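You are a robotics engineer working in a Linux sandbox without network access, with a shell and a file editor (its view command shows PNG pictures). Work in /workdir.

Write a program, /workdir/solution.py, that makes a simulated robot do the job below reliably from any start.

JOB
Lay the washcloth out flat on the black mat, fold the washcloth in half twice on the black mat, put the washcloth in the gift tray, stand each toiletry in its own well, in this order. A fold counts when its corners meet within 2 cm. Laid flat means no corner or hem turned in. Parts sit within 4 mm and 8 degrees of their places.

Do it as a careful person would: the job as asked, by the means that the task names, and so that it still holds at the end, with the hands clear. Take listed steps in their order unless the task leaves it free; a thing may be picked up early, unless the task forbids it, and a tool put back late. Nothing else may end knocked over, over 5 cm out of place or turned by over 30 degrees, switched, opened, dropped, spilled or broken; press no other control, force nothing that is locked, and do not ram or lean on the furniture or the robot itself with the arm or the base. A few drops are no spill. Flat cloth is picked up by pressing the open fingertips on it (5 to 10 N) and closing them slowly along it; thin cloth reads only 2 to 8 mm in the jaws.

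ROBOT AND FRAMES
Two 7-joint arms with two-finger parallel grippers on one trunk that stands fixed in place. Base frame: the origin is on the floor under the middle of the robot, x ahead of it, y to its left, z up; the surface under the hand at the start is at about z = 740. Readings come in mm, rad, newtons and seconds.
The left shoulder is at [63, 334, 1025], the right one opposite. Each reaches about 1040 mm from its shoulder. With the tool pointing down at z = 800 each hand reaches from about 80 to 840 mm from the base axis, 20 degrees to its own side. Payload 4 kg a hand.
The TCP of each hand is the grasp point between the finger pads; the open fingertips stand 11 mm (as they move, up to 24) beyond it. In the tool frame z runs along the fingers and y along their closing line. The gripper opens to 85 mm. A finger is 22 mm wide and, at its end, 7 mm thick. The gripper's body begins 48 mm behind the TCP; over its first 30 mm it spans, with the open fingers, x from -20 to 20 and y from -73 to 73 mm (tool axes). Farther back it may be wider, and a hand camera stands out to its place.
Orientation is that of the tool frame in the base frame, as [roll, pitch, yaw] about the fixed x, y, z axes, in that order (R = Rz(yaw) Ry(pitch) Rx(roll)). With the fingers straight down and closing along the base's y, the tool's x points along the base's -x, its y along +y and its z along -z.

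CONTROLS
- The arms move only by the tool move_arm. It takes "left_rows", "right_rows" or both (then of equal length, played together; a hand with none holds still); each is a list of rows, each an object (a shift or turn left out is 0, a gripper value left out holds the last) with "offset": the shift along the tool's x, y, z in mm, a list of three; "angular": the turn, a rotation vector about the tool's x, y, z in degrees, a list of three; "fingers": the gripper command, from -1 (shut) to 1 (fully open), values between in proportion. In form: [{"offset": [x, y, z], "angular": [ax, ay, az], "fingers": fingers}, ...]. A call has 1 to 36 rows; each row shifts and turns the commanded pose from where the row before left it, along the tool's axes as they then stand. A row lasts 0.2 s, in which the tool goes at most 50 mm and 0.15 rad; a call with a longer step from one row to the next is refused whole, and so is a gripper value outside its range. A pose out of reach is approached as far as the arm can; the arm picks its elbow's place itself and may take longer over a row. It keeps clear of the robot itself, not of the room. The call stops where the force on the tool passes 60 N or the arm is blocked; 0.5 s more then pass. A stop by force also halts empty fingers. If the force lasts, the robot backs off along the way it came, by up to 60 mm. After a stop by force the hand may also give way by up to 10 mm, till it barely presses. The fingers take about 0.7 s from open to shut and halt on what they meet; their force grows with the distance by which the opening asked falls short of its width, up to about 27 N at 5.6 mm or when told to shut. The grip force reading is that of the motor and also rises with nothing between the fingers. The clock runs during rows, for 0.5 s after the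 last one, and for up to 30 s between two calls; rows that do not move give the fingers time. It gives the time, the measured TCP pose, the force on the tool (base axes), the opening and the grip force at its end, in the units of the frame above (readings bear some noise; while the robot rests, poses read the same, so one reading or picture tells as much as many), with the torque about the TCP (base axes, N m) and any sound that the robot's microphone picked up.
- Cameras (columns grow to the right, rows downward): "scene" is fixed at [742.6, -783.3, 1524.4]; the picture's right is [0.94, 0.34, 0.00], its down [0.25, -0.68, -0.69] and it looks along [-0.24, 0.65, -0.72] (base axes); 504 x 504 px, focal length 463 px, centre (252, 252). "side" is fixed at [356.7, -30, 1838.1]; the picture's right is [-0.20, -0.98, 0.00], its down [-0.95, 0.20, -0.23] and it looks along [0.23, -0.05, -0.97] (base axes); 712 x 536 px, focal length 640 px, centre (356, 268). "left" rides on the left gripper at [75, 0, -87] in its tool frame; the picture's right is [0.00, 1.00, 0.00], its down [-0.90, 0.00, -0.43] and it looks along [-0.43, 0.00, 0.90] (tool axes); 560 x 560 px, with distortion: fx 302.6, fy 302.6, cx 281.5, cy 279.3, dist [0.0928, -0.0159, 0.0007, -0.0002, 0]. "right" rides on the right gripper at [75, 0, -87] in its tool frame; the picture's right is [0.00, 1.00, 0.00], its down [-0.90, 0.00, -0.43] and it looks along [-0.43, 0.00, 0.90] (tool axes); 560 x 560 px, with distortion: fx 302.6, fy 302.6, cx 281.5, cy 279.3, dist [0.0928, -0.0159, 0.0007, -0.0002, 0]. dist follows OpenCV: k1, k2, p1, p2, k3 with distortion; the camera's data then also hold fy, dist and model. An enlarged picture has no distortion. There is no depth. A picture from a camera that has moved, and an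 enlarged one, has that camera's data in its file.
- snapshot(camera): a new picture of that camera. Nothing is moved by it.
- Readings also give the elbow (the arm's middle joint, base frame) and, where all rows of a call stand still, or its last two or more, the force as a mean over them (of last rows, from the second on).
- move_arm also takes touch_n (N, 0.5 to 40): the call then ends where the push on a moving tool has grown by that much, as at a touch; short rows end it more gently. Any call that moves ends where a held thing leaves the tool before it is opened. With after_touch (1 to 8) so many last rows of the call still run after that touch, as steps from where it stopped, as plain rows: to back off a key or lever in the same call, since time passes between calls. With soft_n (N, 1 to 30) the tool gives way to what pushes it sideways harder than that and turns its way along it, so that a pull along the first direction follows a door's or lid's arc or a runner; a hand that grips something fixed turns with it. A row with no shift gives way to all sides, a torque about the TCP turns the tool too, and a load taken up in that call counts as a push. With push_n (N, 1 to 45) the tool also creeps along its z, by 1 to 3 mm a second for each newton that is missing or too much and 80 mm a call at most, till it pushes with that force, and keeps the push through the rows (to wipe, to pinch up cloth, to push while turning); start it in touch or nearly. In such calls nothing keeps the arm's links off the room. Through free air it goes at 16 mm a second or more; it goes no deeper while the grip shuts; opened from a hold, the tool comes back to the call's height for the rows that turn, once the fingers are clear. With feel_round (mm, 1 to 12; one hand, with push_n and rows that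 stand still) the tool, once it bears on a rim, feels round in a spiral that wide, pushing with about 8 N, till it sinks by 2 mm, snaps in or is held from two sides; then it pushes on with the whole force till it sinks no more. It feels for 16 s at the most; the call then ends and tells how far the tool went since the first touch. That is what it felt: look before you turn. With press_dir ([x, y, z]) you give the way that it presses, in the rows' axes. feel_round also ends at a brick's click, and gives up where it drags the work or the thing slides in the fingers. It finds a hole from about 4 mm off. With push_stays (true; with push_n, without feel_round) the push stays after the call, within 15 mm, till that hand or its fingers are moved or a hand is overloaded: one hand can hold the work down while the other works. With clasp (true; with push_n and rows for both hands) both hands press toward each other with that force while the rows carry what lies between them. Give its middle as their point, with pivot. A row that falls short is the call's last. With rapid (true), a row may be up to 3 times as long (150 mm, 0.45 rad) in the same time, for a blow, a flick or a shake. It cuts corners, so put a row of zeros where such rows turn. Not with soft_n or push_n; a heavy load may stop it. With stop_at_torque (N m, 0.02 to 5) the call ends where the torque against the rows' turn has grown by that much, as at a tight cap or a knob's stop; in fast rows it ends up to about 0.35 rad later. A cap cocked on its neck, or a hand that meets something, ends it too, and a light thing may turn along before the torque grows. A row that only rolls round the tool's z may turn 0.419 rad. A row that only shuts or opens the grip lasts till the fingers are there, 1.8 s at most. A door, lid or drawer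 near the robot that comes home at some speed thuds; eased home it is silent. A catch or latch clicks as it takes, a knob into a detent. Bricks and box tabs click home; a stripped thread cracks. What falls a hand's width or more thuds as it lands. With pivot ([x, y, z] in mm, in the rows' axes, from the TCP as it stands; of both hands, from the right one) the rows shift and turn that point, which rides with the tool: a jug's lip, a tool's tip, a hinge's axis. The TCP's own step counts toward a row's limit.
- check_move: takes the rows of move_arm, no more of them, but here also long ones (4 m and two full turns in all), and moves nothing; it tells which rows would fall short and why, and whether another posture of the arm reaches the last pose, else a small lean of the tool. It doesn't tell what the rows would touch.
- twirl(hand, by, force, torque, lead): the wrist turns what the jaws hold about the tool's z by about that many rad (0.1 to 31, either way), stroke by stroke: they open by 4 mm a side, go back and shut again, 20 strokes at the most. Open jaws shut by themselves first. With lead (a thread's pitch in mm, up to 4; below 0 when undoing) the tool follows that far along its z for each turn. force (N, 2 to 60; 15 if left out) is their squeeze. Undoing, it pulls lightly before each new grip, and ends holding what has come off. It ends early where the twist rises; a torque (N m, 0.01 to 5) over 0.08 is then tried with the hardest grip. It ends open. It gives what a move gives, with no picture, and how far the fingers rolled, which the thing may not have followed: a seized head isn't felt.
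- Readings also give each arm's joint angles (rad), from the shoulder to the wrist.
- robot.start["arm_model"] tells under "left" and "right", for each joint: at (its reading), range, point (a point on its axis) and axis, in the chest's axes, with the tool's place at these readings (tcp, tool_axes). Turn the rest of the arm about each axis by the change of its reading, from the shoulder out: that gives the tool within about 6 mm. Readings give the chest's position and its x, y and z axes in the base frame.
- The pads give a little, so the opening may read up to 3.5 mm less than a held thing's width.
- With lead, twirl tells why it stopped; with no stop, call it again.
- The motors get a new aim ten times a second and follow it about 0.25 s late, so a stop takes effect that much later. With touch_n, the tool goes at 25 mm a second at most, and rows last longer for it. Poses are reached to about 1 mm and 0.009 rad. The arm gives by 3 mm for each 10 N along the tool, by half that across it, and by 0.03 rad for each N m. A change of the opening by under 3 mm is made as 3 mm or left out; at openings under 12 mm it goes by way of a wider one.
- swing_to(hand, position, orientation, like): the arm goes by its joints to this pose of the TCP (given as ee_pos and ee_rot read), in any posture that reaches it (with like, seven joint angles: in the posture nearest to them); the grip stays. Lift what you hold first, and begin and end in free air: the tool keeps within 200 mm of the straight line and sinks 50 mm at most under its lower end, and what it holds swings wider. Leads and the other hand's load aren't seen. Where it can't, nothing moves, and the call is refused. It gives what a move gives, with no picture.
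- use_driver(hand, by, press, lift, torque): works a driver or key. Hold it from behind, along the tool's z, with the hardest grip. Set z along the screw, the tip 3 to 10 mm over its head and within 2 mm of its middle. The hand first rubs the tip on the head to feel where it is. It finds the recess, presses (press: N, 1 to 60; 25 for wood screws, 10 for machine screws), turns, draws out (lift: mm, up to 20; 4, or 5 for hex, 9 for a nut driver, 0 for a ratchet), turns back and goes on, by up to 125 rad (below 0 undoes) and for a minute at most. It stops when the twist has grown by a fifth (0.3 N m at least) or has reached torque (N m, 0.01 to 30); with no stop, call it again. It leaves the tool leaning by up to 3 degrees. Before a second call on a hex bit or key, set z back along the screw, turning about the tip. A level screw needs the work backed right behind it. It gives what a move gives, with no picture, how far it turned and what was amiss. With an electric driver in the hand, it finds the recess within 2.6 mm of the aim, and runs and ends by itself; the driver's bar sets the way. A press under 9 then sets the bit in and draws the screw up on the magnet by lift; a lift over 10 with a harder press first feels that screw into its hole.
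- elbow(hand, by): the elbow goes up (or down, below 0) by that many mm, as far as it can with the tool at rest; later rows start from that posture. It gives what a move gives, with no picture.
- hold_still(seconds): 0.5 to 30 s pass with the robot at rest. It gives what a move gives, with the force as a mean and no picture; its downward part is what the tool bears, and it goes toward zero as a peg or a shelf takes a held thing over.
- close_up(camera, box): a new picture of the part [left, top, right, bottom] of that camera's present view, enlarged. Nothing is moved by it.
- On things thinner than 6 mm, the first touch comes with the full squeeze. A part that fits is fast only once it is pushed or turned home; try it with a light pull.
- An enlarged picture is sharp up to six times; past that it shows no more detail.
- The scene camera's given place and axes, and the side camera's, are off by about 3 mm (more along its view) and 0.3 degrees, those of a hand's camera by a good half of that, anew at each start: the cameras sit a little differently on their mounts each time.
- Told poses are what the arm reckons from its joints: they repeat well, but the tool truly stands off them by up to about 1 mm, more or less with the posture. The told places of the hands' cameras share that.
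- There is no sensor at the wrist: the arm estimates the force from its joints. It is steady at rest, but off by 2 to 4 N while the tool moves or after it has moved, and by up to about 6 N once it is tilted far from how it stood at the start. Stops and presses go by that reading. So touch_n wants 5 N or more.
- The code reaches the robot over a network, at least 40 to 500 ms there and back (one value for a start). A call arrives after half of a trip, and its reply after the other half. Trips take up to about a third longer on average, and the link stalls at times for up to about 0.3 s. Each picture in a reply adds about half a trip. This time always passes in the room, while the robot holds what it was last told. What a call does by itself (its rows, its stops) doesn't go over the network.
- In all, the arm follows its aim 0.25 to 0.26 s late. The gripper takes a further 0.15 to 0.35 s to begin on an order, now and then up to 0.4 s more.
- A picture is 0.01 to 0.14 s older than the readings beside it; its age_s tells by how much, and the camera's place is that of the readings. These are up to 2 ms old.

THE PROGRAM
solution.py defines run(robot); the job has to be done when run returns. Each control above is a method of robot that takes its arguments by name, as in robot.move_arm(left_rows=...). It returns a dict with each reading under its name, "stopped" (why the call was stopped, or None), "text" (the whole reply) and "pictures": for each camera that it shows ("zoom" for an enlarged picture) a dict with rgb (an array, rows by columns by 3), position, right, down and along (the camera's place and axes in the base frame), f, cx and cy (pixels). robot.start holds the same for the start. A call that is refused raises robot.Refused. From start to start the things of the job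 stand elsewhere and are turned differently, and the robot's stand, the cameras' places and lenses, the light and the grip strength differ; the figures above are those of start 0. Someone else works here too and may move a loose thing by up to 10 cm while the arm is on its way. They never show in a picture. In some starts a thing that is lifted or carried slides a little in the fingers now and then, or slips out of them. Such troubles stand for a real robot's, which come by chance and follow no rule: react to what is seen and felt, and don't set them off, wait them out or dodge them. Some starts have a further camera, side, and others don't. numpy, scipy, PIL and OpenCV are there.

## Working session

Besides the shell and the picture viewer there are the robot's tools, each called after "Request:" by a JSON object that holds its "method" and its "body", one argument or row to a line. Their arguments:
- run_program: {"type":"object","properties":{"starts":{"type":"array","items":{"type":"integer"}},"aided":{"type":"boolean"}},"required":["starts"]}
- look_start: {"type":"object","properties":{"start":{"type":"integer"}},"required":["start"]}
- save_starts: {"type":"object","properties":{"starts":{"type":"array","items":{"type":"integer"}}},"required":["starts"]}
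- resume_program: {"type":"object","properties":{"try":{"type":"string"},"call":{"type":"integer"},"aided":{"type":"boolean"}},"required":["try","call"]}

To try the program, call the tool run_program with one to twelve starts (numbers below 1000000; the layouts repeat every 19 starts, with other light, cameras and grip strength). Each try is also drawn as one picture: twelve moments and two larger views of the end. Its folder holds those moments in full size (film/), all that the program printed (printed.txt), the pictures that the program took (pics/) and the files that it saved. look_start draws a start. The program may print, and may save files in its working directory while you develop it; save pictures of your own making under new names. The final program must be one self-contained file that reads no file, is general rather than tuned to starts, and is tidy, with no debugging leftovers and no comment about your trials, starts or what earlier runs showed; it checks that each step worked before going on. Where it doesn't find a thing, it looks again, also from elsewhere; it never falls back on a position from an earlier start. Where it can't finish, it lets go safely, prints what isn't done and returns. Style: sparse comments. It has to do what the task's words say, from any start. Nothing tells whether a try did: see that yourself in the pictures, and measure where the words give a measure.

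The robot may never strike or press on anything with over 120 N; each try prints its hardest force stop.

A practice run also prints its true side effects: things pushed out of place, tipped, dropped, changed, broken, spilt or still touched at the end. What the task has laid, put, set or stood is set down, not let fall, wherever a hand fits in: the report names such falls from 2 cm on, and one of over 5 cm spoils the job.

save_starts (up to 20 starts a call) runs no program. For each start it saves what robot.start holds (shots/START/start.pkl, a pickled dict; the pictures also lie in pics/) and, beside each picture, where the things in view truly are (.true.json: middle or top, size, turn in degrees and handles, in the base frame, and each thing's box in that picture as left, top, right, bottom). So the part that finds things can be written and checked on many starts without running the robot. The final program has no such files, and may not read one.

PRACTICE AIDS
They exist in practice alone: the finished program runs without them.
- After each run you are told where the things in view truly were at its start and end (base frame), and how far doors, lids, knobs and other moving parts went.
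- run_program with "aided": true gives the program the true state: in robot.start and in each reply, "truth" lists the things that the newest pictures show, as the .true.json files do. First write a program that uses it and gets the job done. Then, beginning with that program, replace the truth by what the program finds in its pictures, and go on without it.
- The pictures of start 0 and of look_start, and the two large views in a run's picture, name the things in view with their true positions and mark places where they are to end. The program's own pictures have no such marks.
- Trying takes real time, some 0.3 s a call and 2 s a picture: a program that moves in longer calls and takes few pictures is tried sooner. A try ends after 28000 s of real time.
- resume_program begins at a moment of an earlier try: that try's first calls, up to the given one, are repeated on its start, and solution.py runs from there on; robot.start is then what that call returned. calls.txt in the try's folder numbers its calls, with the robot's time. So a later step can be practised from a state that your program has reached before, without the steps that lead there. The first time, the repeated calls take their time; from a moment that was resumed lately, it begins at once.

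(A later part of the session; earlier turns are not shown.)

```bash
cd /workdir && ls -la src dev && wc -l src/*.py && cat src/a_motion.py
```

```text
dev:
total 18400
drwxr-xr-x 2 agent agent    4096 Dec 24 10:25 .
drwxr-xr-x 9 agent agent    4096 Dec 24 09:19 ..
-rw-r--r-- 1 agent agent    2208 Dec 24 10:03 _e.py
-rw-r--r-- 1 agent agent    3755 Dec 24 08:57 base.py
-rw-r--r-- 1 agent agent     212 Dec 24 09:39 c.sh
-rw-r--r-- 1 agent agent   53688 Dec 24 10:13 d0.pkl
-rw-r--r-- 1 agent agent   54120 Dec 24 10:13 d12.pkl
-rw-r--r-- 1 agent agent   54443 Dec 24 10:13 d17.pkl
-rw-r--r-- 1 agent agent   54899 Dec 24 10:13 d4.pkl
-rw-r--r-- 1 agent agent   54154 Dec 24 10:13 d8.pkl
-rw-r--r-- 1 agent agent   54640 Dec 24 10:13 d9.pkl
-rw-r--r-- 1 agent agent     894 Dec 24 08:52 e1.py
-rw-r--r-- 1 agent agent    2244 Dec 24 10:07 e10.py
-rw-r--r-- 1 agent agent     493 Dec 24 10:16 e11.py
-rw-r--r-- 1 agent agent    1279 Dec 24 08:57 e2.py
-rw-r--r-- 1 agent agent    1327 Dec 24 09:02 e3.py
-rw-r--r-- 1 agent agent    1736 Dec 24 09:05 e4.py
-rw-r--r-- 1 agent agent    2093 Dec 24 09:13 e5.py
-rw-r--r-- 1 agent agent     741 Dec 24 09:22 e6.py
-rw-r--r-- 1 agent agent    1399 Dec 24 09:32 e7.py
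-rw-r--r-- 1 agent agent    1144 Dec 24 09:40 e8.py
-rw-r--r-- 1 agent agent    2198 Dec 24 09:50 e9.py
-rw-r--r-- 1 agent agent    1220 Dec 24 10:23 ev.py
-rw-r--r-- 1 agent agent     501 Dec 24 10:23 inhand.py
-rw-r--r-- 1 agent agent     849 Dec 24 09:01 k.py
-rw-r--r-- 1 agent agent    1542 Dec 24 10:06 lib.py
-rw-r--r-- 1 agent agent 4419919 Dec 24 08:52 m_left.png
-rw-r--r-- 1 agent agent 4453023 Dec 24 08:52 m_right.png
-rw-r--r-- 1 agent agent 5072391 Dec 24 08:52 m_scene.png
-rw-r--r-- 1 agent agent 3803072 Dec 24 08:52 m_side.png
-rw-r--r-- 1 agent agent     101 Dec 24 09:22 mk.sh
-rw-r--r-- 1 agent agent     549 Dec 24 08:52 mont.py
-rw-r--r-- 1 agent agent     826 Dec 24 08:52 ov.py
-rw-r--r-- 1 agent agent     337 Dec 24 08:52 ov2.py
-rw-r--r-- 1 agent agent    5165 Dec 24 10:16 shim.py
-rw-r--r-- 1 agent agent     815 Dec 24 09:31 t1.py
-rw-r--r-- 1 agent agent    1899 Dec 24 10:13 t_cal.py
-rw-r--r-- 1 agent agent     833 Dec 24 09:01 t_cloth.py
-rw-r--r-- 1 agent agent     909 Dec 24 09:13 t_col.py
-rw-r--r-- 1 agent agent    1595 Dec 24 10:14 t_col2.py
-rw-r--r-- 1 agent agent    2083 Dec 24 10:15 t_item.py
-rw-r--r-- 1 agent agent     860 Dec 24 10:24 t_lab.py
-rw-r--r-- 1 agent agent     971 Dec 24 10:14 t_shape.py
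-rw-r--r-- 1 agent agent     672 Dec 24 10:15 t_surv.py
-rw-r--r-- 1 agent agent    1459 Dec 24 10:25 t_surv2.py
-rw-r--r-- 1 agent agent    1046 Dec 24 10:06 t_tray0.py
-rw-r--r-- 1 agent agent     730 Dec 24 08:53 tile.py
-rw-r--r-- 1 agent agent  573545 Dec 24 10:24 v.png
-rw-r--r-- 1 agent agent    3403 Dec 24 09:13 x_common.py

src:
total 84
drwxr-xr-x 2 agent agent  4096 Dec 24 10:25 .
drwxr-xr-x 9 agent agent  4096 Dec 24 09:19 ..
-rw-r--r-- 1 agent agent 14915 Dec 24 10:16 a_motion.py
-rw-r--r-- 1 agent agent  8353 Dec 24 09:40 b_clothvis.py
-rw-r--r-- 1 agent agent  6168 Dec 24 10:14 c_trayvis.py
-rw-r--r-- 1 agent agent 10941 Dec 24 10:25 d_itemvis.py
-rw-r--r-- 1 agent agent 16309 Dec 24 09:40 e_cloth.py
-rw-r--r-- 1 agent agent  9893 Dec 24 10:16 f_items.py
  360 src/a_motion.py
  188 src/b_clothvis.py
  127 src/c_trayvis.py
  209 src/d_itemvis.py
  318 src/e_cloth.py
  196 src/f_items.py
 1398 total
import copy
import functools
import itertools

import cv2
import numpy as np
from scipy import ndimage, optimize
from scipy.spatial.transform import Rotation as Rot

HANDS = ('left', 'right')
SIDE = {'left': 1.0, 'right': -1.0}
OTHER = {'left': 'right', 'right': 'left'}
UP = np.array([0.0, 0.0, 1.0])
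UPPER_ARM, FOREARM, WRIST = 420.8, 314.4, 309.5
OPEN = 85.0
TABLE = 740.0


class Trouble(Exception):
    """A step did not work."""


# ---------------------------------------------------------------- geometry

def vec(*a):
    return np.array(a, float)


def at(p, z):
    return vec(p[0], p[1], z)


def norm(v):
    return float(np.linalg.norm(v))


def unit(v):
    return np.asarray(v, float) / max(norm(v), 1e-9)


def heading(v):
    return float(np.degrees(np.arctan2(v[1], v[0])))


def toward(deg):
    return vec(np.cos(np.radians(deg)), np.sin(np.radians(deg)), 0)


def wrap(deg, period=360):
    return (deg + period / 2) % period - period / 2


def turn(axis, deg):
    return Rot.from_rotvec(unit(axis) * np.radians(deg)).as_matrix()


def down(yaw):
    """Fingers straight down, the camera on the side that `yaw` points to."""
    return turn(UP, yaw) @ np.diag([1.0, -1.0, -1.0])


def lean(R, way, deg):
    """Tips the tool so that the fingers point more along the level direction `way`."""
    return turn(np.cross(way, UP), deg) @ R


def tip_length(opening):
    """How far the fingertips stand beyond the TCP."""
    return np.sqrt(57.15 ** 2 - (opening / 2 - 6) ** 2) - 32.8


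def tcp(tip, R, opening=0.0):
    return tip - tip_length(opening) * R[:, 2]


def square(centre, half, yaw=0.0):
    return np.array([centre + toward(yaw + a) * half * np.sqrt(2) for a in (45, 135, 225, 315)])


def shoulder(hand):
    return vec(60, 332 * SIDE[hand], 1025)


def zyz(M):
    return (np.arctan2(M[1, 2], M[0, 2]), np.arccos(np.clip(M[2, 2], -1, 1)), np.arctan2(M[2, 1], -M[2, 0]))


def posture(hand, p, R):
    """Joint angles with the elbow up for a tool pose, or None if it is too far."""
    span = p - WRIST * R[:, 2] - shoulder(hand)
    d = norm(span)
    if not 250 < d < UPPER_ARM + FOREARM - 3:
        return None
    azimuth = np.arctan2(span[1], span[0])
    bend = np.arccos((d * d - UPPER_ARM ** 2 - FOREARM ** 2) / (2 * UPPER_ARM * FOREARM))
    upper = np.arccos(span[2] / d) - np.arctan2(FOREARM * np.sin(bend), UPPER_ARM + FOREARM * np.cos(bend))
    ca, sa, cf, sf = np.cos(azimuth), np.sin(azimuth), np.cos(upper + bend), np.sin(upper + bend)
    forearm = np.array([[ca * cf, -sa, ca * sf], [sa * cf, ca, sa * sf], [-sf, 0, cf]])
    a, b, c = zyz(forearm.T @ R * vec(-1, -1, 1))
    s = SIDE[hand]
    return vec(-s * azimuth, upper, 0, bend, s * a, b, s * c)


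def ease(hand, p, R, roll=True):
    """Roughly the radians left to the nearest joint limit; below 0 the pose is to be avoided."""
    q = posture(hand, p, R)
    if q is None:
        return -0.5 - abs(norm(p - WRIST * R[:, 2] - shoulder(hand)) - 500) / 500
    return min(q[3] - 0.3, 2.45 - q[3], 1.98 - q[5], q[5] * np.cos(q[4]) - 0.3, 2.7 - abs(q[6]) * roll)


def within_reach(hand, tip, R):
    """The pose with the shut fingertips at `tip`, leaned away from R no more than the arm needs."""
    outward = at(tip - shoulder(hand), 0)
    leans = {deg: lean(R, outward, deg) for deg in range(-40, 51, 2)}
    best = max(leans, key=lambda deg: min(0.06, ease(hand, tcp(tip, leans[deg]), leans[deg], False)) - abs(deg) / 2000)
    return tcp(tip, leans[best]), leans[best]


def gap(first, second):
    """Roughly the free space between the two hands at these poses."""
    balls = np.array([[0, 0, 0, 15], [0, 35, -60, 30], [0, -35, -60, 30], [70, 0, -100, 35],
                      [0, 0, -130, 48], [0, 0, -200, 48], [0, 0, -300, 65]])
    a, b = (pose[0] + balls[:, :3] @ pose[1].T for pose in (first, second))
    return (np.linalg.norm(a[:, None] - b, axis=2) - balls[:, 3, None] - balls[:, 3]).min()


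def clearance(points, pose, opening, camera=True):
    """How far each point is from the hand at this pose."""
    w, tip = opening / 2, tip_length(opening)
    boxes = np.array([[(-11, w, -48), (11, w + 8, tip)], [(-13, w, -48), (13, w + 20, tip - 18)],
                      [(-20, w, -48), (20, w + 33, tip - 36)], [(-20, 0, -78), (20, 73, -48)],
                      [(-45, 0, -300), (45, 50, -78)]] + [[(45, 0, -130), (105, 40, -65)]] * camera)
    local = (points - pose[0]) @ pose[1]
    local[..., 1] = np.abs(local[..., 1])
    local = local[..., None, :]
    return np.linalg.norm(local - np.clip(local, boxes[:, 0], boxes[:, 1]), axis=-1).min(-1)


def between(a, b, step=35.0, spin=0.13, rows=1):
    """Poses (p, R, opening) along the straight way from pose a to pose b."""
    shift = b[0] - a[0]
    rotation = Rot.from_matrix(a[1].T @ b[1]).as_rotvec()
    n = max(rows, int(np.ceil(norm(shift) / step)), int(np.ceil(norm(rotation) / spin)))
    opening = b[2] if len(b) > 2 else None
    return [(a[0] + shift * k / n, a[1] @ Rot.from_rotvec(rotation * k / n).as_matrix(), opening)
            for k in range(1, n + 1)]


def rows_of(start, poses):
    """The rows for move_arm that lead from a pose through further ones."""
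    p, R = start
    rows = []
    for q, Q, opening in poses:
        row = {'offset': (R.T @ (q - p)).tolist(), 'angular': Rot.from_matrix(R.T @ Q).as_rotvec(degrees=True).tolist()}
        if opening is not None:
            row['fingers'] = float(np.clip(2 * opening / OPEN - 1, -1, 1))
        rows.append(row)
        p, R = q, Q
    return rows


# ---------------------------------------------------------------- pictures

class View:
    """A picture with its camera."""

    def __init__(self, picture):
        self.rgb = picture['rgb']
        self.origin = np.array(picture['position'], float)
        self.axes = np.array([unit(picture[k]) for k in ('right', 'down', 'along')])
        self.focal = vec(picture['f'], picture.get('fy', picture['f']))
        self.centre = vec(picture['cx'], picture['cy']) - 0.5
        self.dist = np.array(picture.get('dist', np.zeros(5)), float)
        self.size = vec(self.rgb.shape[1], self.rgb.shape[0])

    def adjusted(self, error):
        """The same picture with its camera shifted (mm) and turned (degrees) along its own axes."""
        view = copy.copy(self)
        view.origin = self.origin + error[:3] @ self.axes
        view.axes = Rot.from_rotvec(error[3:], degrees=True).as_matrix() @ self.axes
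        return view

    def distort(self, xy):
        k1, k2, p1, p2, k3 = self.dist
        x, y = xy[..., 0], xy[..., 1]
        r = np.minimum(x * x + y * y, 2.5)
        gain = 1 + r * (k1 + r * (k2 + r * k3))
        return np.stack([x * gain + 2 * p1 * x * y + p2 * (r + 2 * x * x),
                         y * gain + 2 * p2 * x * y + p1 * (r + 2 * y * y)], -1)

    def project(self, points):
        c = (np.asarray(points, float) - self.origin) @ self.axes.T
        return self.distort(np.clip(c[..., :2] / np.maximum(c[..., 2:], 1e-3), -9, 9)) * self.focal + self.centre

    def rays(self, pixels):
        seen = (np.asarray(pixels, float) - self.centre) / self.focal
        xy = seen.copy()
        for _ in range(10):
            xy += seen - self.distort(xy)
        return np.concatenate([xy, np.ones_like(xy[..., :1])], -1) @ self.axes

    def on_plane(self, pixels, z):
        d = self.rays(pixels)
        return self.origin + d * ((z - self.origin[2]) / np.minimum(d[..., 2:], -1e-3))

    def inside(self, pixels, margin=0):
        return np.all((pixels >= margin) & (pixels <= self.size - 1 - margin), -1)

    def sample(self, image, points):
        """Values of `image`, laid out like this picture, at a grid of places in the room."""
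        uv = self.project(points).astype(np.float32)
        return cv2.remap(image, uv[..., 0], uv[..., 1], cv2.INTER_LINEAR)


# ---------------------------------------------------------------- the robot

class Rig:
    """Moves in base-frame poses and keeps the latest readings."""

    def __init__(self, robot):
        self.robot = robot
        self.state = dict(robot.start)
        pictures = robot.start.get('pictures') or {}
        self.mounts = {hand: (View(pictures[hand]), *self.pose(hand)) for hand in HANDS if hand in pictures}
        self.errors = {hand: (np.zeros(6), np.zeros(3)) for hand in HANDS}

    def call(self, name, **arguments):
        reply = getattr(self.robot, name)(**arguments)
        self.state.update(reply)
        note(self, name, reply)  # DEV
        return reply

    def pose(self, hand):
        return (np.array(self.state[hand + '_ee_pos'], float),
                Rot.from_euler('xyz', self.state[hand + '_ee_rot']).as_matrix())

    def width(self, hand):
        return self.state[hand + '_width']

    def force(self, hand):
        return np.array(self.state[hand + '_force'], float)

    def play(self, paths, **options):
        """Runs each hand's list of poses; False if the move was stopped or fell short."""
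        n = max(len(path) for path in paths.values())
        paths = {hand: path + path[-1:] * (n - len(path)) for hand, path in paths.items()}
        for first in range(0, n, 36):
            part = {hand: path[first:first + 36] for hand, path in paths.items()}
            reply = self.call('move_arm', **{h + '_rows': rows_of(self.pose(h), part[h]) for h in part}, **options)
            log_miss(self, part)  # DEV
            if reply['stopped'] or any(norm(self.pose(h)[0] - part[h][-1][0]) > 12 for h in part):
                return False
        return True

    def move(self, goals, step=35.0, **options):
        """Takes each hand straight through its list of poses, the hands keeping time with each other."""
        last = {hand: self.pose(hand) for hand in goals}
        paths = {hand: [] for hand in goals}
        for stage in zip(*goals.values()):
            n = max(len(between(last[hand], goal, step)) for hand, goal in zip(goals, stage))
            for hand, goal in zip(goals, stage):
                paths[hand] += between(last[hand], goal, step, rows=n)
                last[hand] = goal
        return self.play(paths, **options)

    def go(self, hand, p, R=None, opening=None, step=35.0, **options):
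        return self.move({hand: [(p, self.pose(hand)[1] if R is None else R, opening)]}, step, **options)

    def fingers(self, hands, opening):
        self.call('move_arm', **{hand + '_rows': [{'fingers': 2 * opening / OPEN - 1}] for hand in hands})

    def route(self, hand, p, R, opening):
        """A straight way that turns the wrist the way round that its last joint allows."""
        start, S = self.pose(hand)
        axis = np.cross(S[:, 2], R[:, 2])
        tilt = unit(axis) * np.arctan2(norm(axis), S[:, 2] @ R[:, 2])
        rest = (Rot.from_rotvec(tilt).as_matrix() @ S).T @ R
        wanted = self.roll_to(hand, p, R)
        roll = wanted + wrap(np.arctan2(rest[1, 0], rest[0, 0]) - wanted, 2 * np.pi)
        n = max(1, int(np.ceil(norm(p - start) / 45)), int(np.ceil(np.hypot(roll, norm(tilt)) / 0.145)))
        return [(start + (p - start) * s,
                 Rot.from_rotvec(tilt * s).as_matrix() @ S @ Rot.from_rotvec(UP * roll * s).as_matrix(), opening)
                for s in np.arange(1, n + 1) / n]

    def roll_to(self, hand, p, R):
        q = posture(hand, p, R)
        return 0.0 if q is None else SIDE[hand] * (q[6] - self.state[hand + '_joint angles'][6])

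    def swing(self, hand, p, R):
        """Goes by the joints, which also brings a cramped arm back to its usual posture."""
        like = posture(hand, p, R)
        try:
            return like is not None and not self.call(
                'swing_to', hand=hand, position=p.tolist(), like=like.tolist(),
                orientation=Rot.from_matrix(R).as_euler('xyz').tolist())['stopped']
        except self.robot.Refused:
            log('swing refused')  # DEV
            return False

    def travel(self, goals, opening=None):
        """Takes hands through free air to their poses."""
        for _ in range(2):
            if self.play({hand: self.route(hand, *goal, opening) for hand, goal in goals.items()}):
                break
            if self.state['stopped']:
                return False
        for hand, (p, R) in goals.items():
            cramped = self.state[hand + '_joint angles'][5] < 0 or norm(self.pose(hand)[0] - p) > 12
            if cramped and opening and min(p[2], self.pose(hand)[0][2]) > TABLE + 160:
                self.swing(hand, p, R)
        return all(norm(self.pose(hand)[0] - p) < 12 for hand, (p, R) in goals.items())

    def rise(self, hands, z):
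        low = {hand: self.pose(hand) for hand in hands if self.pose(hand)[0][2] < z - 5}
        if low:
            self.move({hand: [(at(p, z), R)] for hand, (p, R) in low.items()})

    def corrected(self, hand, picture):
        on_mount, in_room = self.errors[hand]
        view = View(picture).adjusted(on_mount)
        view.origin -= in_room
        keep(self, hand, view)  # DEV
        return view

    def snap(self, hand):
        return self.corrected(hand, self.call('snapshot', camera=hand)['pictures'][hand])

    def camera(self, hand, p, R):
        """The hand's camera as it stands at this pose of the tool."""
        if hand not in self.mounts:
            self.mounts[hand] = (self.snap(hand), *self.pose(hand))
        known, q, Q = self.mounts[hand]
        view = copy.copy(known)
        view.origin = p + R @ Q.T @ (known.origin - q)
        view.axes = known.axes @ Q @ R.T
        return view

    def zoom(self, hand, points):
        """An enlarged picture, by the hand's camera, of these points."""
        view = self.camera(hand, *self.pose(hand))
        uv = view.project(points)
        half = int(np.clip((uv.max(0) - uv.min(0)).max() / 2, 40, view.size.min() / 2))
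        centre = np.clip((uv.max(0) + uv.min(0)) / 2, half, view.size - half).astype(int)
        box = [int(v) for v in (*(centre - half), *(centre + half))]
        return self.corrected(hand, self.call('close_up', camera=hand, box=box)['pictures']['zoom'])

    def vantage(self, hand, target, eye, yaws=(0, 90, -90, 180)):
        """A pose from which the camera, at or near `eye`, sees the target clear of the fingers."""
        mount = self.camera(hand, np.zeros(3), np.eye(3)).origin
        home = unit(at(shoulder(hand) - eye, 0))
        choices = []
        for yaw, pull in itertools.product(yaws, (0, 40, -40, 80, -80, 120, 170, 230, 300)):
            place = eye + home * pull
            ray, wanted = down(yaw) @ unit(vec(-0.14, 0, 1)), unit(target - place)
            axis = np.cross(ray, wanted)
            R = turn(axis, np.degrees(np.arcsin(norm(axis)))) @ down(yaw)
            p = place - R @ mount
            choices.append((5 * min(0.12, ease(hand, p, R)) - abs(pull) / 800 - abs(self.roll_to(hand, p, R)) / 15, p, R))
        return max(choices, key=lambda choice: choice[0])[1:]
```

```bash
cd /workdir && cat src/c_trayvis.py src/d_itemvis.py
```

```text
# ---------------------------------------------------------------- seeing the tray

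TRAY_TOP = TABLE + 36
TRAY_FLOOR = TABLE + 6
WELL_FLOOR = TABLE + 18
WELL_ROW = 91.7
COMPARTMENT = -40.0
WELLS = {'toner bottle': (79.9, 17), 'cream jar': (30.9, 22), 'soap carton': (-14.2, (25, 13)),
         'serum bottle': (-51.3, 13.5), 'balm stick': (-85.3, 10)}


def ring(size, z, x=0.0, y=0.0, pitch=3.0):
    """Points round a level circle (a radius) or rectangle (two half sides), and their outward normals."""
    if np.isscalar(size):
        normals = np.array([toward(a) for a in np.linspace(0, 360, max(24, int(6.3 * size / pitch)), endpoint=False)])
        return normals * size + vec(x, y, z), normals
    points, normals = [], []
    for a in (0, 90, 180, 270):
        out, along = toward(a) * at(size, 0), toward(a + 90) * at(size, 0)
        for s in np.linspace(-1, 1, int(2 * norm(along) / pitch) + 2):
            points.append(out + s * along)
            normals.append(toward(a))
    return np.array(points) + vec(x, y, z), np.array(normals)


def tray_edges():
    """The edges of the tray's top face in the tray's own frame, with normals that point off that face."""
    holes = [ring((88, 97), TRAY_TOP, COMPARTMENT, pitch=6)]
    holes += [ring(size, TRAY_TOP - 1, WELL_ROW, y) for y, size in WELLS.values()]
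    points, normals = ring((135, 105), TRAY_TOP, pitch=6)
    return np.vstack([points] + [p for p, _ in holes]), np.vstack([normals] + [-n for _, n in holes])


class Tray:
    """Where the tray stands."""

    EDGES, NORMALS = tray_edges()

    def __init__(self, x, y, yaw):
        self.centre, self.yaw, self.R = vec(x, y, 0), yaw, turn(UP, yaw)

    def spot(self, x, y, z):
        return self.centre + self.R @ vec(x, y, z)

    def edges(self):
        return self.centre + self.EDGES @ self.R.T, self.NORMALS @ self.R.T

    def moved(self, x, y, yaw):
        return Tray(self.centre[0] + x, self.centre[1] + y, self.yaw + yaw)


def search_tray(view, near, reach):
    """The best match for the tray's edges within `reach` of the tray `near`."""
    cell, half = 2.5, 70
    steps = np.arange(-half - int(reach / cell), half + int(reach / cell) + 1) * cell
    grid = near.centre + np.stack(np.broadcast_arrays(steps[:, None], steps, TRAY_TOP), -1)
    light = np.log(view.sample(cv2.GaussianBlur(view.rgb[..., 1].astype(np.float32), (0, 0), 1), grid) + 10)
    slope = np.dstack([ndimage.gaussian_filter(light, 1, order) for order in ((1, 0), (0, 1))])
    slope *= view.inside(view.project(grid), 10)[..., None] / (np.linalg.norm(slope, axis=2, keepdims=True) + 0.02)
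    found = []
    for yaw in near.yaw + np.arange(-36, 37, 2):
        points, normals = Tray(0, 0, yaw).edges()
        pattern = np.zeros((2 * half + 1, 2 * half + 1, 2), np.float32)
        np.add.at(pattern, tuple(np.round(points[:, :2].T / cell).astype(int) + half), -normals[:, :2])
        match = cv2.matchTemplate(slope, pattern, cv2.TM_CCORR)
        i, j = np.unravel_index(match.argmax(), match.shape)
        found.append((match.max(), *grid[i + half, j + half, :2], yaw))
    return Tray(*max(found)[1:])


def trace_tray(view, tray, shown, reach):
    """Which of the shown edge points have an edge in the picture within `reach`, and its pixels."""
    points, normals = tray.edges()
    wall = ((view.origin - points) * normals).sum(1) / (view.origin[2] - TRAY_TOP) * (TRAY_TOP - TABLE)
    grazed = (wall > 0) & (wall < reach + 1) & (points[:, 2] == TRAY_TOP)
    index = np.flatnonzero(shown & ~grazed & view.inside(view.project(points), 10))
    if not len(index):
        return index, np.zeros((0, 2)), 0.0
    offsets = np.arange(-reach - 2, reach + 2, 0.1)
    lines = points[index, None] + offsets[:, None] * normals[index, None]
    light = view.sample(cv2.GaussianBlur(view.rgb[..., 1].astype(np.float32), (0, 0), 0.8), lines)
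    fall = -ndimage.gaussian_filter1d(light, 4, order=1)
    best = 20 + fall[:, 20:-20].argmax(1)
    rows = np.arange(len(index))
    good = (light[rows, best - 18] > 1.05 * light[rows, best + 18] + 2) & (np.abs(offsets[best]) < reach - 0.2)
    return index[good], view.project(lines[rows, best])[good], good.mean()


def edge_errors(view, tray, index, pixels):
    points, normals = (part[index] for part in tray.edges())
    return ((view.on_plane(pixels, points[:, 2:]) - points) * normals).sum(1)


def fit_tray(view, tray, shown):
    """The tray moved onto its edges in the picture, or None if too few of them are there."""
    for reach in (5, 2.5):
        index, pixels, share = trace_tray(view, tray, shown, reach)
        if len(index) < 40:
            return None
        fit = optimize.least_squares(lambda v: np.r_[edge_errors(view, tray.moved(*v), index, pixels), 0.1 * v],
                                     np.zeros(3), loss='soft_l1', f_scale=0.3)
        tray = tray.moved(*fit.x)
    log('TRAY', tray.centre[:2], tray.yaw, len(index), share, np.mean(np.abs(fit.fun) < 1.5), np.median(np.abs(fit.fun)))  # DEV
    return tray if share * np.mean(np.abs(fit.fun) < 1.5) > 0.5 else None


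def mount_error(sightings):
    """How the camera sits off its told place, from views of the tray taken with the hand turned several ways."""
    traces = [trace_tray(view, tray, shown, 3)[:2] for view, tray, shown in sightings]
    tray = sightings[0][1]

    def errors(v):
        misses = [edge_errors(view.adjusted(v[3:]), tray.moved(*v[:3]), *trace)
                  for (view, _, _), trace in zip(sightings, traces)]
        return np.concatenate(misses + [v[3:] * vec(0.3, 0.3, 0.3, 3, 3, 3)])

    fit = optimize.least_squares(errors, np.zeros(9), loss='soft_l1', f_scale=0.3)
    log('MOUNT', str(np.round(fit.x[3:], 2).tolist()), tray.moved(*fit.x[:3]).centre, np.median(np.abs(fit.fun)))  # DEV
    return fit.x[3:] if np.median(np.abs(fit.fun)) < 0.4 and norm(fit.x[3:6]) < 10 else None


def colour_cast(view, tray):
    """The chroma of the grey table beside the tray."""
    places = [[tray.spot(x, y, TABLE) for x in range(-120, 180, 10)] for y in range(-240, -130, 10)]
    return np.median(chroma(view.sample(cv2.blur(view.rgb.astype(np.float32), (5, 5)), places)), (1, 2))


# ---------------------------------------------------------------- seeing the toiletries

# Hue and its tolerance in degrees, and the least strength, in the plane of `chroma`.
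COLOURS = {'gold': (-78, 25, 0.3), 'orange': (-31, 21, 0.22), 'blue': (136, 25, 0.11),
           'purple': (66, 22, 0.14), 'green': (-144, 25, 0.14)}
# The parts from the foot up: colour, radius or half sides, bottom, top.
PARTS = {'toner bottle': (('blue', 16, 0, 72), ('gold', 10.3, 72, 90)),
         'cream jar': (('white', 21, 0, 28), ('gold', 20.3, 28, 40)),
         'soap carton': (('green', (12, 24), 0, 50),),
         'serum bottle': (('orange', 12.5, 0, 52), ('gold', 7.5, 52, 76)),
         'balm stick': (('purple', 9, 0, 41), ('gold', 8.7, 41, 62))}


class Colours(dict):
    """For each colour, how much each pixel of a view has it, from 0 to 1; under 'white', the log brightness."""

    def __init__(self, view, cast):
        super().__init__()
        self.view = view
        rgb = cv2.GaussianBlur(view.rgb.astype(np.float32), (0, 0), 0.7)
        red, blue = chroma(rgb)
        red, blue = red - cast[0], blue - cast[1]
        hue, strength = np.degrees(np.arctan2(blue, red)), np.hypot(red, blue)
        for name, (wanted, tolerance, least) in COLOURS.items():
            self[name] = (np.clip((tolerance - np.abs(wrap(hue - wanted))) / 8 + 0.5, 0, 1)
                          * np.clip((strength / least - 1) * 1.7 + 0.5, 0, 1)).astype(np.float32)
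        self['white'] = np.log(rgb[..., 1] + 10)
        self['gold'][self.glare(rgb)] = 1

    def glare(self, rgb):
        """Small round patches where a cap mirrors a lamp."""
        bright = (rgb[..., 0] > max(215, 0.93 * rgb[..., 0].max())) & (rgb[..., 1] > 195)
        _, labels, stats, _ = cv2.connectedComponentsWithStats(np.uint8(bright), connectivity=4)
        extent = stats[:, 2:4].max(1)
        small = extent * (self.view.origin[2] - TABLE - 60) / self.view.focal[0] < 60
        return (small & (stats[:, cv2.CC_STAT_AREA] > 0.25 * extent ** 2))[labels]


@functools.lru_cache(None)
def rims(size, low, high):
    return np.vstack([ring(size, z, pitch=3 if np.isscalar(size) else 99)[0] for z in (low, high)])


class Thing:
    """A toiletry at a pose: the middle of its foot, and its axes with z running from foot to top."""

    def __init__(self, name, foot, R):
        self.name, self.foot, self.R = name, foot, R
        self.parts = PARTS[name]
        self.main = next(part for part in self.parts if part[0] != 'white')
        self.height = self.parts[-1][3]
        self.middle = self.point(self.height / 2)
        self.round = np.isscalar(self.main[1])
        self.size = np.r_[2 * np.broadcast_to(self.parts[0][1], 2), self.height]
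        self.upright = R[2, 2] > 0.98
        self.score = self.quality = 0.0

    def point(self, height):
        return self.foot + self.R[:, 2] * height

    def moved(self, shift, rotation=np.eye(3)):
        """Shifted, and turned about its middle."""
        R = rotation @ self.R
        return Thing(self.name, self.middle + shift - R[:, 2] * self.height / 2, R)

    def carried(self, before, after):
        """Where it is once the hand that holds it has gone from one pose to another."""
        rotation = after[1] @ before[1].T
        return Thing(self.name, after[0] + rotation @ (self.foot - before[0]), rotation @ self.R)

    def surface(self):
        rings = [ring(size, z, pitch=6)[0] for _, size, low, high in self.parts for z in np.linspace(low, high, 5)]
        return self.foot + np.vstack(rings) @ self.R.T

    def levels(self):
        """The heights of its lowest and highest points."""
        z = self.foot[2] + np.vstack([rims(*part[1:]) for part in self.parts]) @ self.R[2]
        return z.min(), z.max()

    def hulls(self, view):
        return [cv2.convexHull(view.project(self.foot + rims(*part[1:]) @ self.R.T).astype(np.float32))[:, 0]
                for part in self.parts]

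    def match(self, colours):
        """How well the parts' outlines divide their colours from the rest of the picture, up to 1."""
        view = colours.view
        scale = view.focal[0] / max(60, (self.middle - view.origin) @ view.axes[2])
        offsets = np.maximum(vec(0.4, 0.9, 1.8, 3.5) * scale, vec(0.7, 1.2, 1.8, 2.5))
        total = 0.0
        for (colour, *_), hull in zip(self.parts, self.hulls(view)):
            sides = np.roll(hull, -1, 0) - hull
            lengths = np.linalg.norm(sides, axis=1) + 1e-6
            run = np.r_[0, np.cumsum(lengths)]
            marks = (np.arange(120) + 0.5) * run[-1] / 120
            k = np.searchsorted(run, marks) - 1
            along = sides[k] / lengths[k, None]
            points = hull[k] + along * (marks - run[k])[:, None]
            probes = np.float32(points + np.r_[-offsets, offsets][:, None, None] * along[:, ::-1] * (1, -1))
            values = cv2.remap(colours[colour], probes[..., 0], probes[..., 1], cv2.INTER_LINEAR,
                               borderMode=cv2.BORDER_REPLICATE)
            steps = (values[:4] - values[4:]) * view.inside(points)
            total += np.minimum(2 * np.abs(steps[:2]), 0.3).mean() if colour == 'white' else steps.mean()
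        return total / len(self.parts)

    def coverage(self, colours):
        """For each coloured part, how much more of its colour lies where it shows than just round it."""
        view = colours.view
        hulls = self.hulls(view)
        margin = int(np.ceil(3 * view.focal[0] / norm(self.middle - view.origin)))
        labels = np.zeros(view.rgb.shape[:2], np.uint8)
        from_top = (view.origin - self.point(self.parts[0][3])) @ self.R[:, 2] > 0
        for k in range(len(hulls))[::1 if from_top else -1]:
            cv2.fillConvexPoly(labels, np.int32(hulls[k] * 16), k + 1, shift=4)
        found = []
        for k, (colour, *_) in enumerate(self.parts):
            inside = labels == k + 1
            around = (cv2.dilate(np.uint8(inside), None, iterations=margin) > 0) & ~inside
            if colour != 'white':
                found.append(colours[colour][inside].mean() - colours[colour][around].mean() if around.any() else 0.0)
        return found


def fit_thing(thing, sights, shifts, turns=(), step=4.0, finest=0.12):
    """Climbs to the pose that matches best, shifting along and turning about the given axes."""
    def score(candidate):
        return np.mean([candidate.match(colours) for colours in sights])

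    def nudged(amounts):
        shift = sum((a * axis for a, axis in zip(amounts, shifts)), np.zeros(3))
        spin = sum((a * axis for a, axis in zip(amounts[len(shifts):], turns)), np.zeros(3))
        return thing.moved(shift, Rot.from_rotvec(spin / 28).as_matrix())

    turns = [axis for axis in turns if not (thing.round and abs(axis @ thing.R[:, 2]) > 0.95)]
    n = len(shifts) + len(turns)
    amounts = np.zeros(n)
    for size in (step, -step / 2):
        amounts = optimize.minimize(lambda v: -score(nudged(v)), amounts, method='Nelder-Mead', options={
            'initial_simplex': amounts + size * np.vstack([np.zeros(n), np.eye(n)]), 'xatol': finest, 'fatol': 1}).x
    best = nudged(amounts)
    best.score = score(best)
    best.quality = np.mean([best.coverage(colours) for colours in sights], 0).min()
    return best


def patches(colours, name):
    """The middles of the patches that have the main colour of this toiletry."""
    colour = next(part[0] for part in PARTS[name] if part[0] != 'white')
    _, _, stats, middles = cv2.connectedComponentsWithStats(np.uint8(colours[colour] > 0.5))
    sizes = stats[:, cv2.CC_STAT_AREA] * ((colours.view.origin[2] - TABLE) / colours.view.focal[0]) ** 2
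    return [middles[k] for k in np.argsort(-sizes) if k and 40 < sizes[k] < 12000][:16]


def attitudes(name, fallen):
    """The ways the toiletry can stand, and with `fallen` also those it can lie in."""
    yaws = [turn(UP, yaw) for yaw in range(0, 360, 15)]
    lying = [R @ turn((0, 1, 0), 90) for R in yaws] if fallen else []
    if np.isscalar(PARTS[name][0][1]):
        return [np.eye(3)] + lying + [turn((0, 1, 0), 180)] * (fallen and PARTS[name][0][0] == 'white')
    return yaws[:12] + lying[:12]


def search_thing(name, sights, ways, floors):
    """Poses the toiletry may have, resting in one of `ways` at one of the heights `floors`, the best first."""
    guesses = []
    for R, floor in itertools.product(ways, floors):
        model = Thing(name, np.zeros(3), R)
        model = model.moved(UP * (floor - model.levels()[0]))
        centre = model.point(np.mean(model.main[2:]))
        for colours in sights:
            if name not in colours:
                colours[name] = patches(colours, name)
            for pixel in colours[name]:
                place = colours.view.on_plane(pixel, centre[2])
                behind = unit(at(place - colours.view.origin, 0)) * (14 if R[2, 2] < -0.5 else 0)
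                thing = model.moved(place + behind - centre)
                guesses.append((np.mean([thing.match(c) for c in sights]), thing))
    guesses.sort(key=lambda guess: -guess[0])
    found = []
    for kind in (1, 0, -1):
        found += [fit_thing(thing, sights, np.eye(3)[:2 + (len(floors) > 1)], [UP], finest=0.25)
                  for thing in [thing for _, thing in guesses if round(thing.R[2, 2]) == kind][:5]]
    log('SEARCH', name, *[(t.middle, t.R[2, 2], t.score, t.quality) for t in sorted(found, key=lambda t: -t.score)[:1]])  # DEV
    return sorted(filter(convincing, found), key=lambda thing: -thing.score)


def convincing(thing):
    return thing.quality > (0.58 if thing.main is thing.parts[-1] and thing.R[2, 2] > -0.5 else 0.35)


def read_label(carton, sights):
    """The carton's pose, turned so that the longer line of its print is the upper one."""
    view = max((colours.view for colours in sights), key=lambda v: abs(unit(v.origin - carton.middle) @ carton.R[:, 0]))
    face = carton.middle + carton.R[:, 0] * np.sign((view.origin - carton.middle) @ carton.R[:, 0]) * carton.size[0] / 2
    steps = np.arange(-21.5, 21.6, 0.25)
    readings = []
    for quarter in range(4):
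        turned = carton.moved(0, turn(carton.R[:, 0], 90 * quarter))
        light = view.sample(view.rgb[..., 1].astype(np.float32),
                            face + steps[:, None, None] * turned.R[:, 2] + steps[:, None] * turned.R[:, 1])
        light = ndimage.gaussian_filter(light, 1) + 1
        ink = np.maximum(0.92 - light / ndimage.grey_closing(light, 15), 0)
        upper, lower, rest = (ink[np.abs(steps - row) < 4].sum(0) + 1e-6 for row in (9, -9, 0))
        spread = [np.average(np.abs(steps), weights=line) for line in (upper, lower)]
        readings.append(((upper + lower - 2 * rest).sum(), spread[0] - spread[1], turned))
    lines = max((readings[::2], readings[1::2]), key=lambda pair: pair[0][0] + pair[1][0])
    log('LABEL', [r[:2] for r in readings])  # DEV
    return max(lines, key=lambda reading: reading[1])[2]
```

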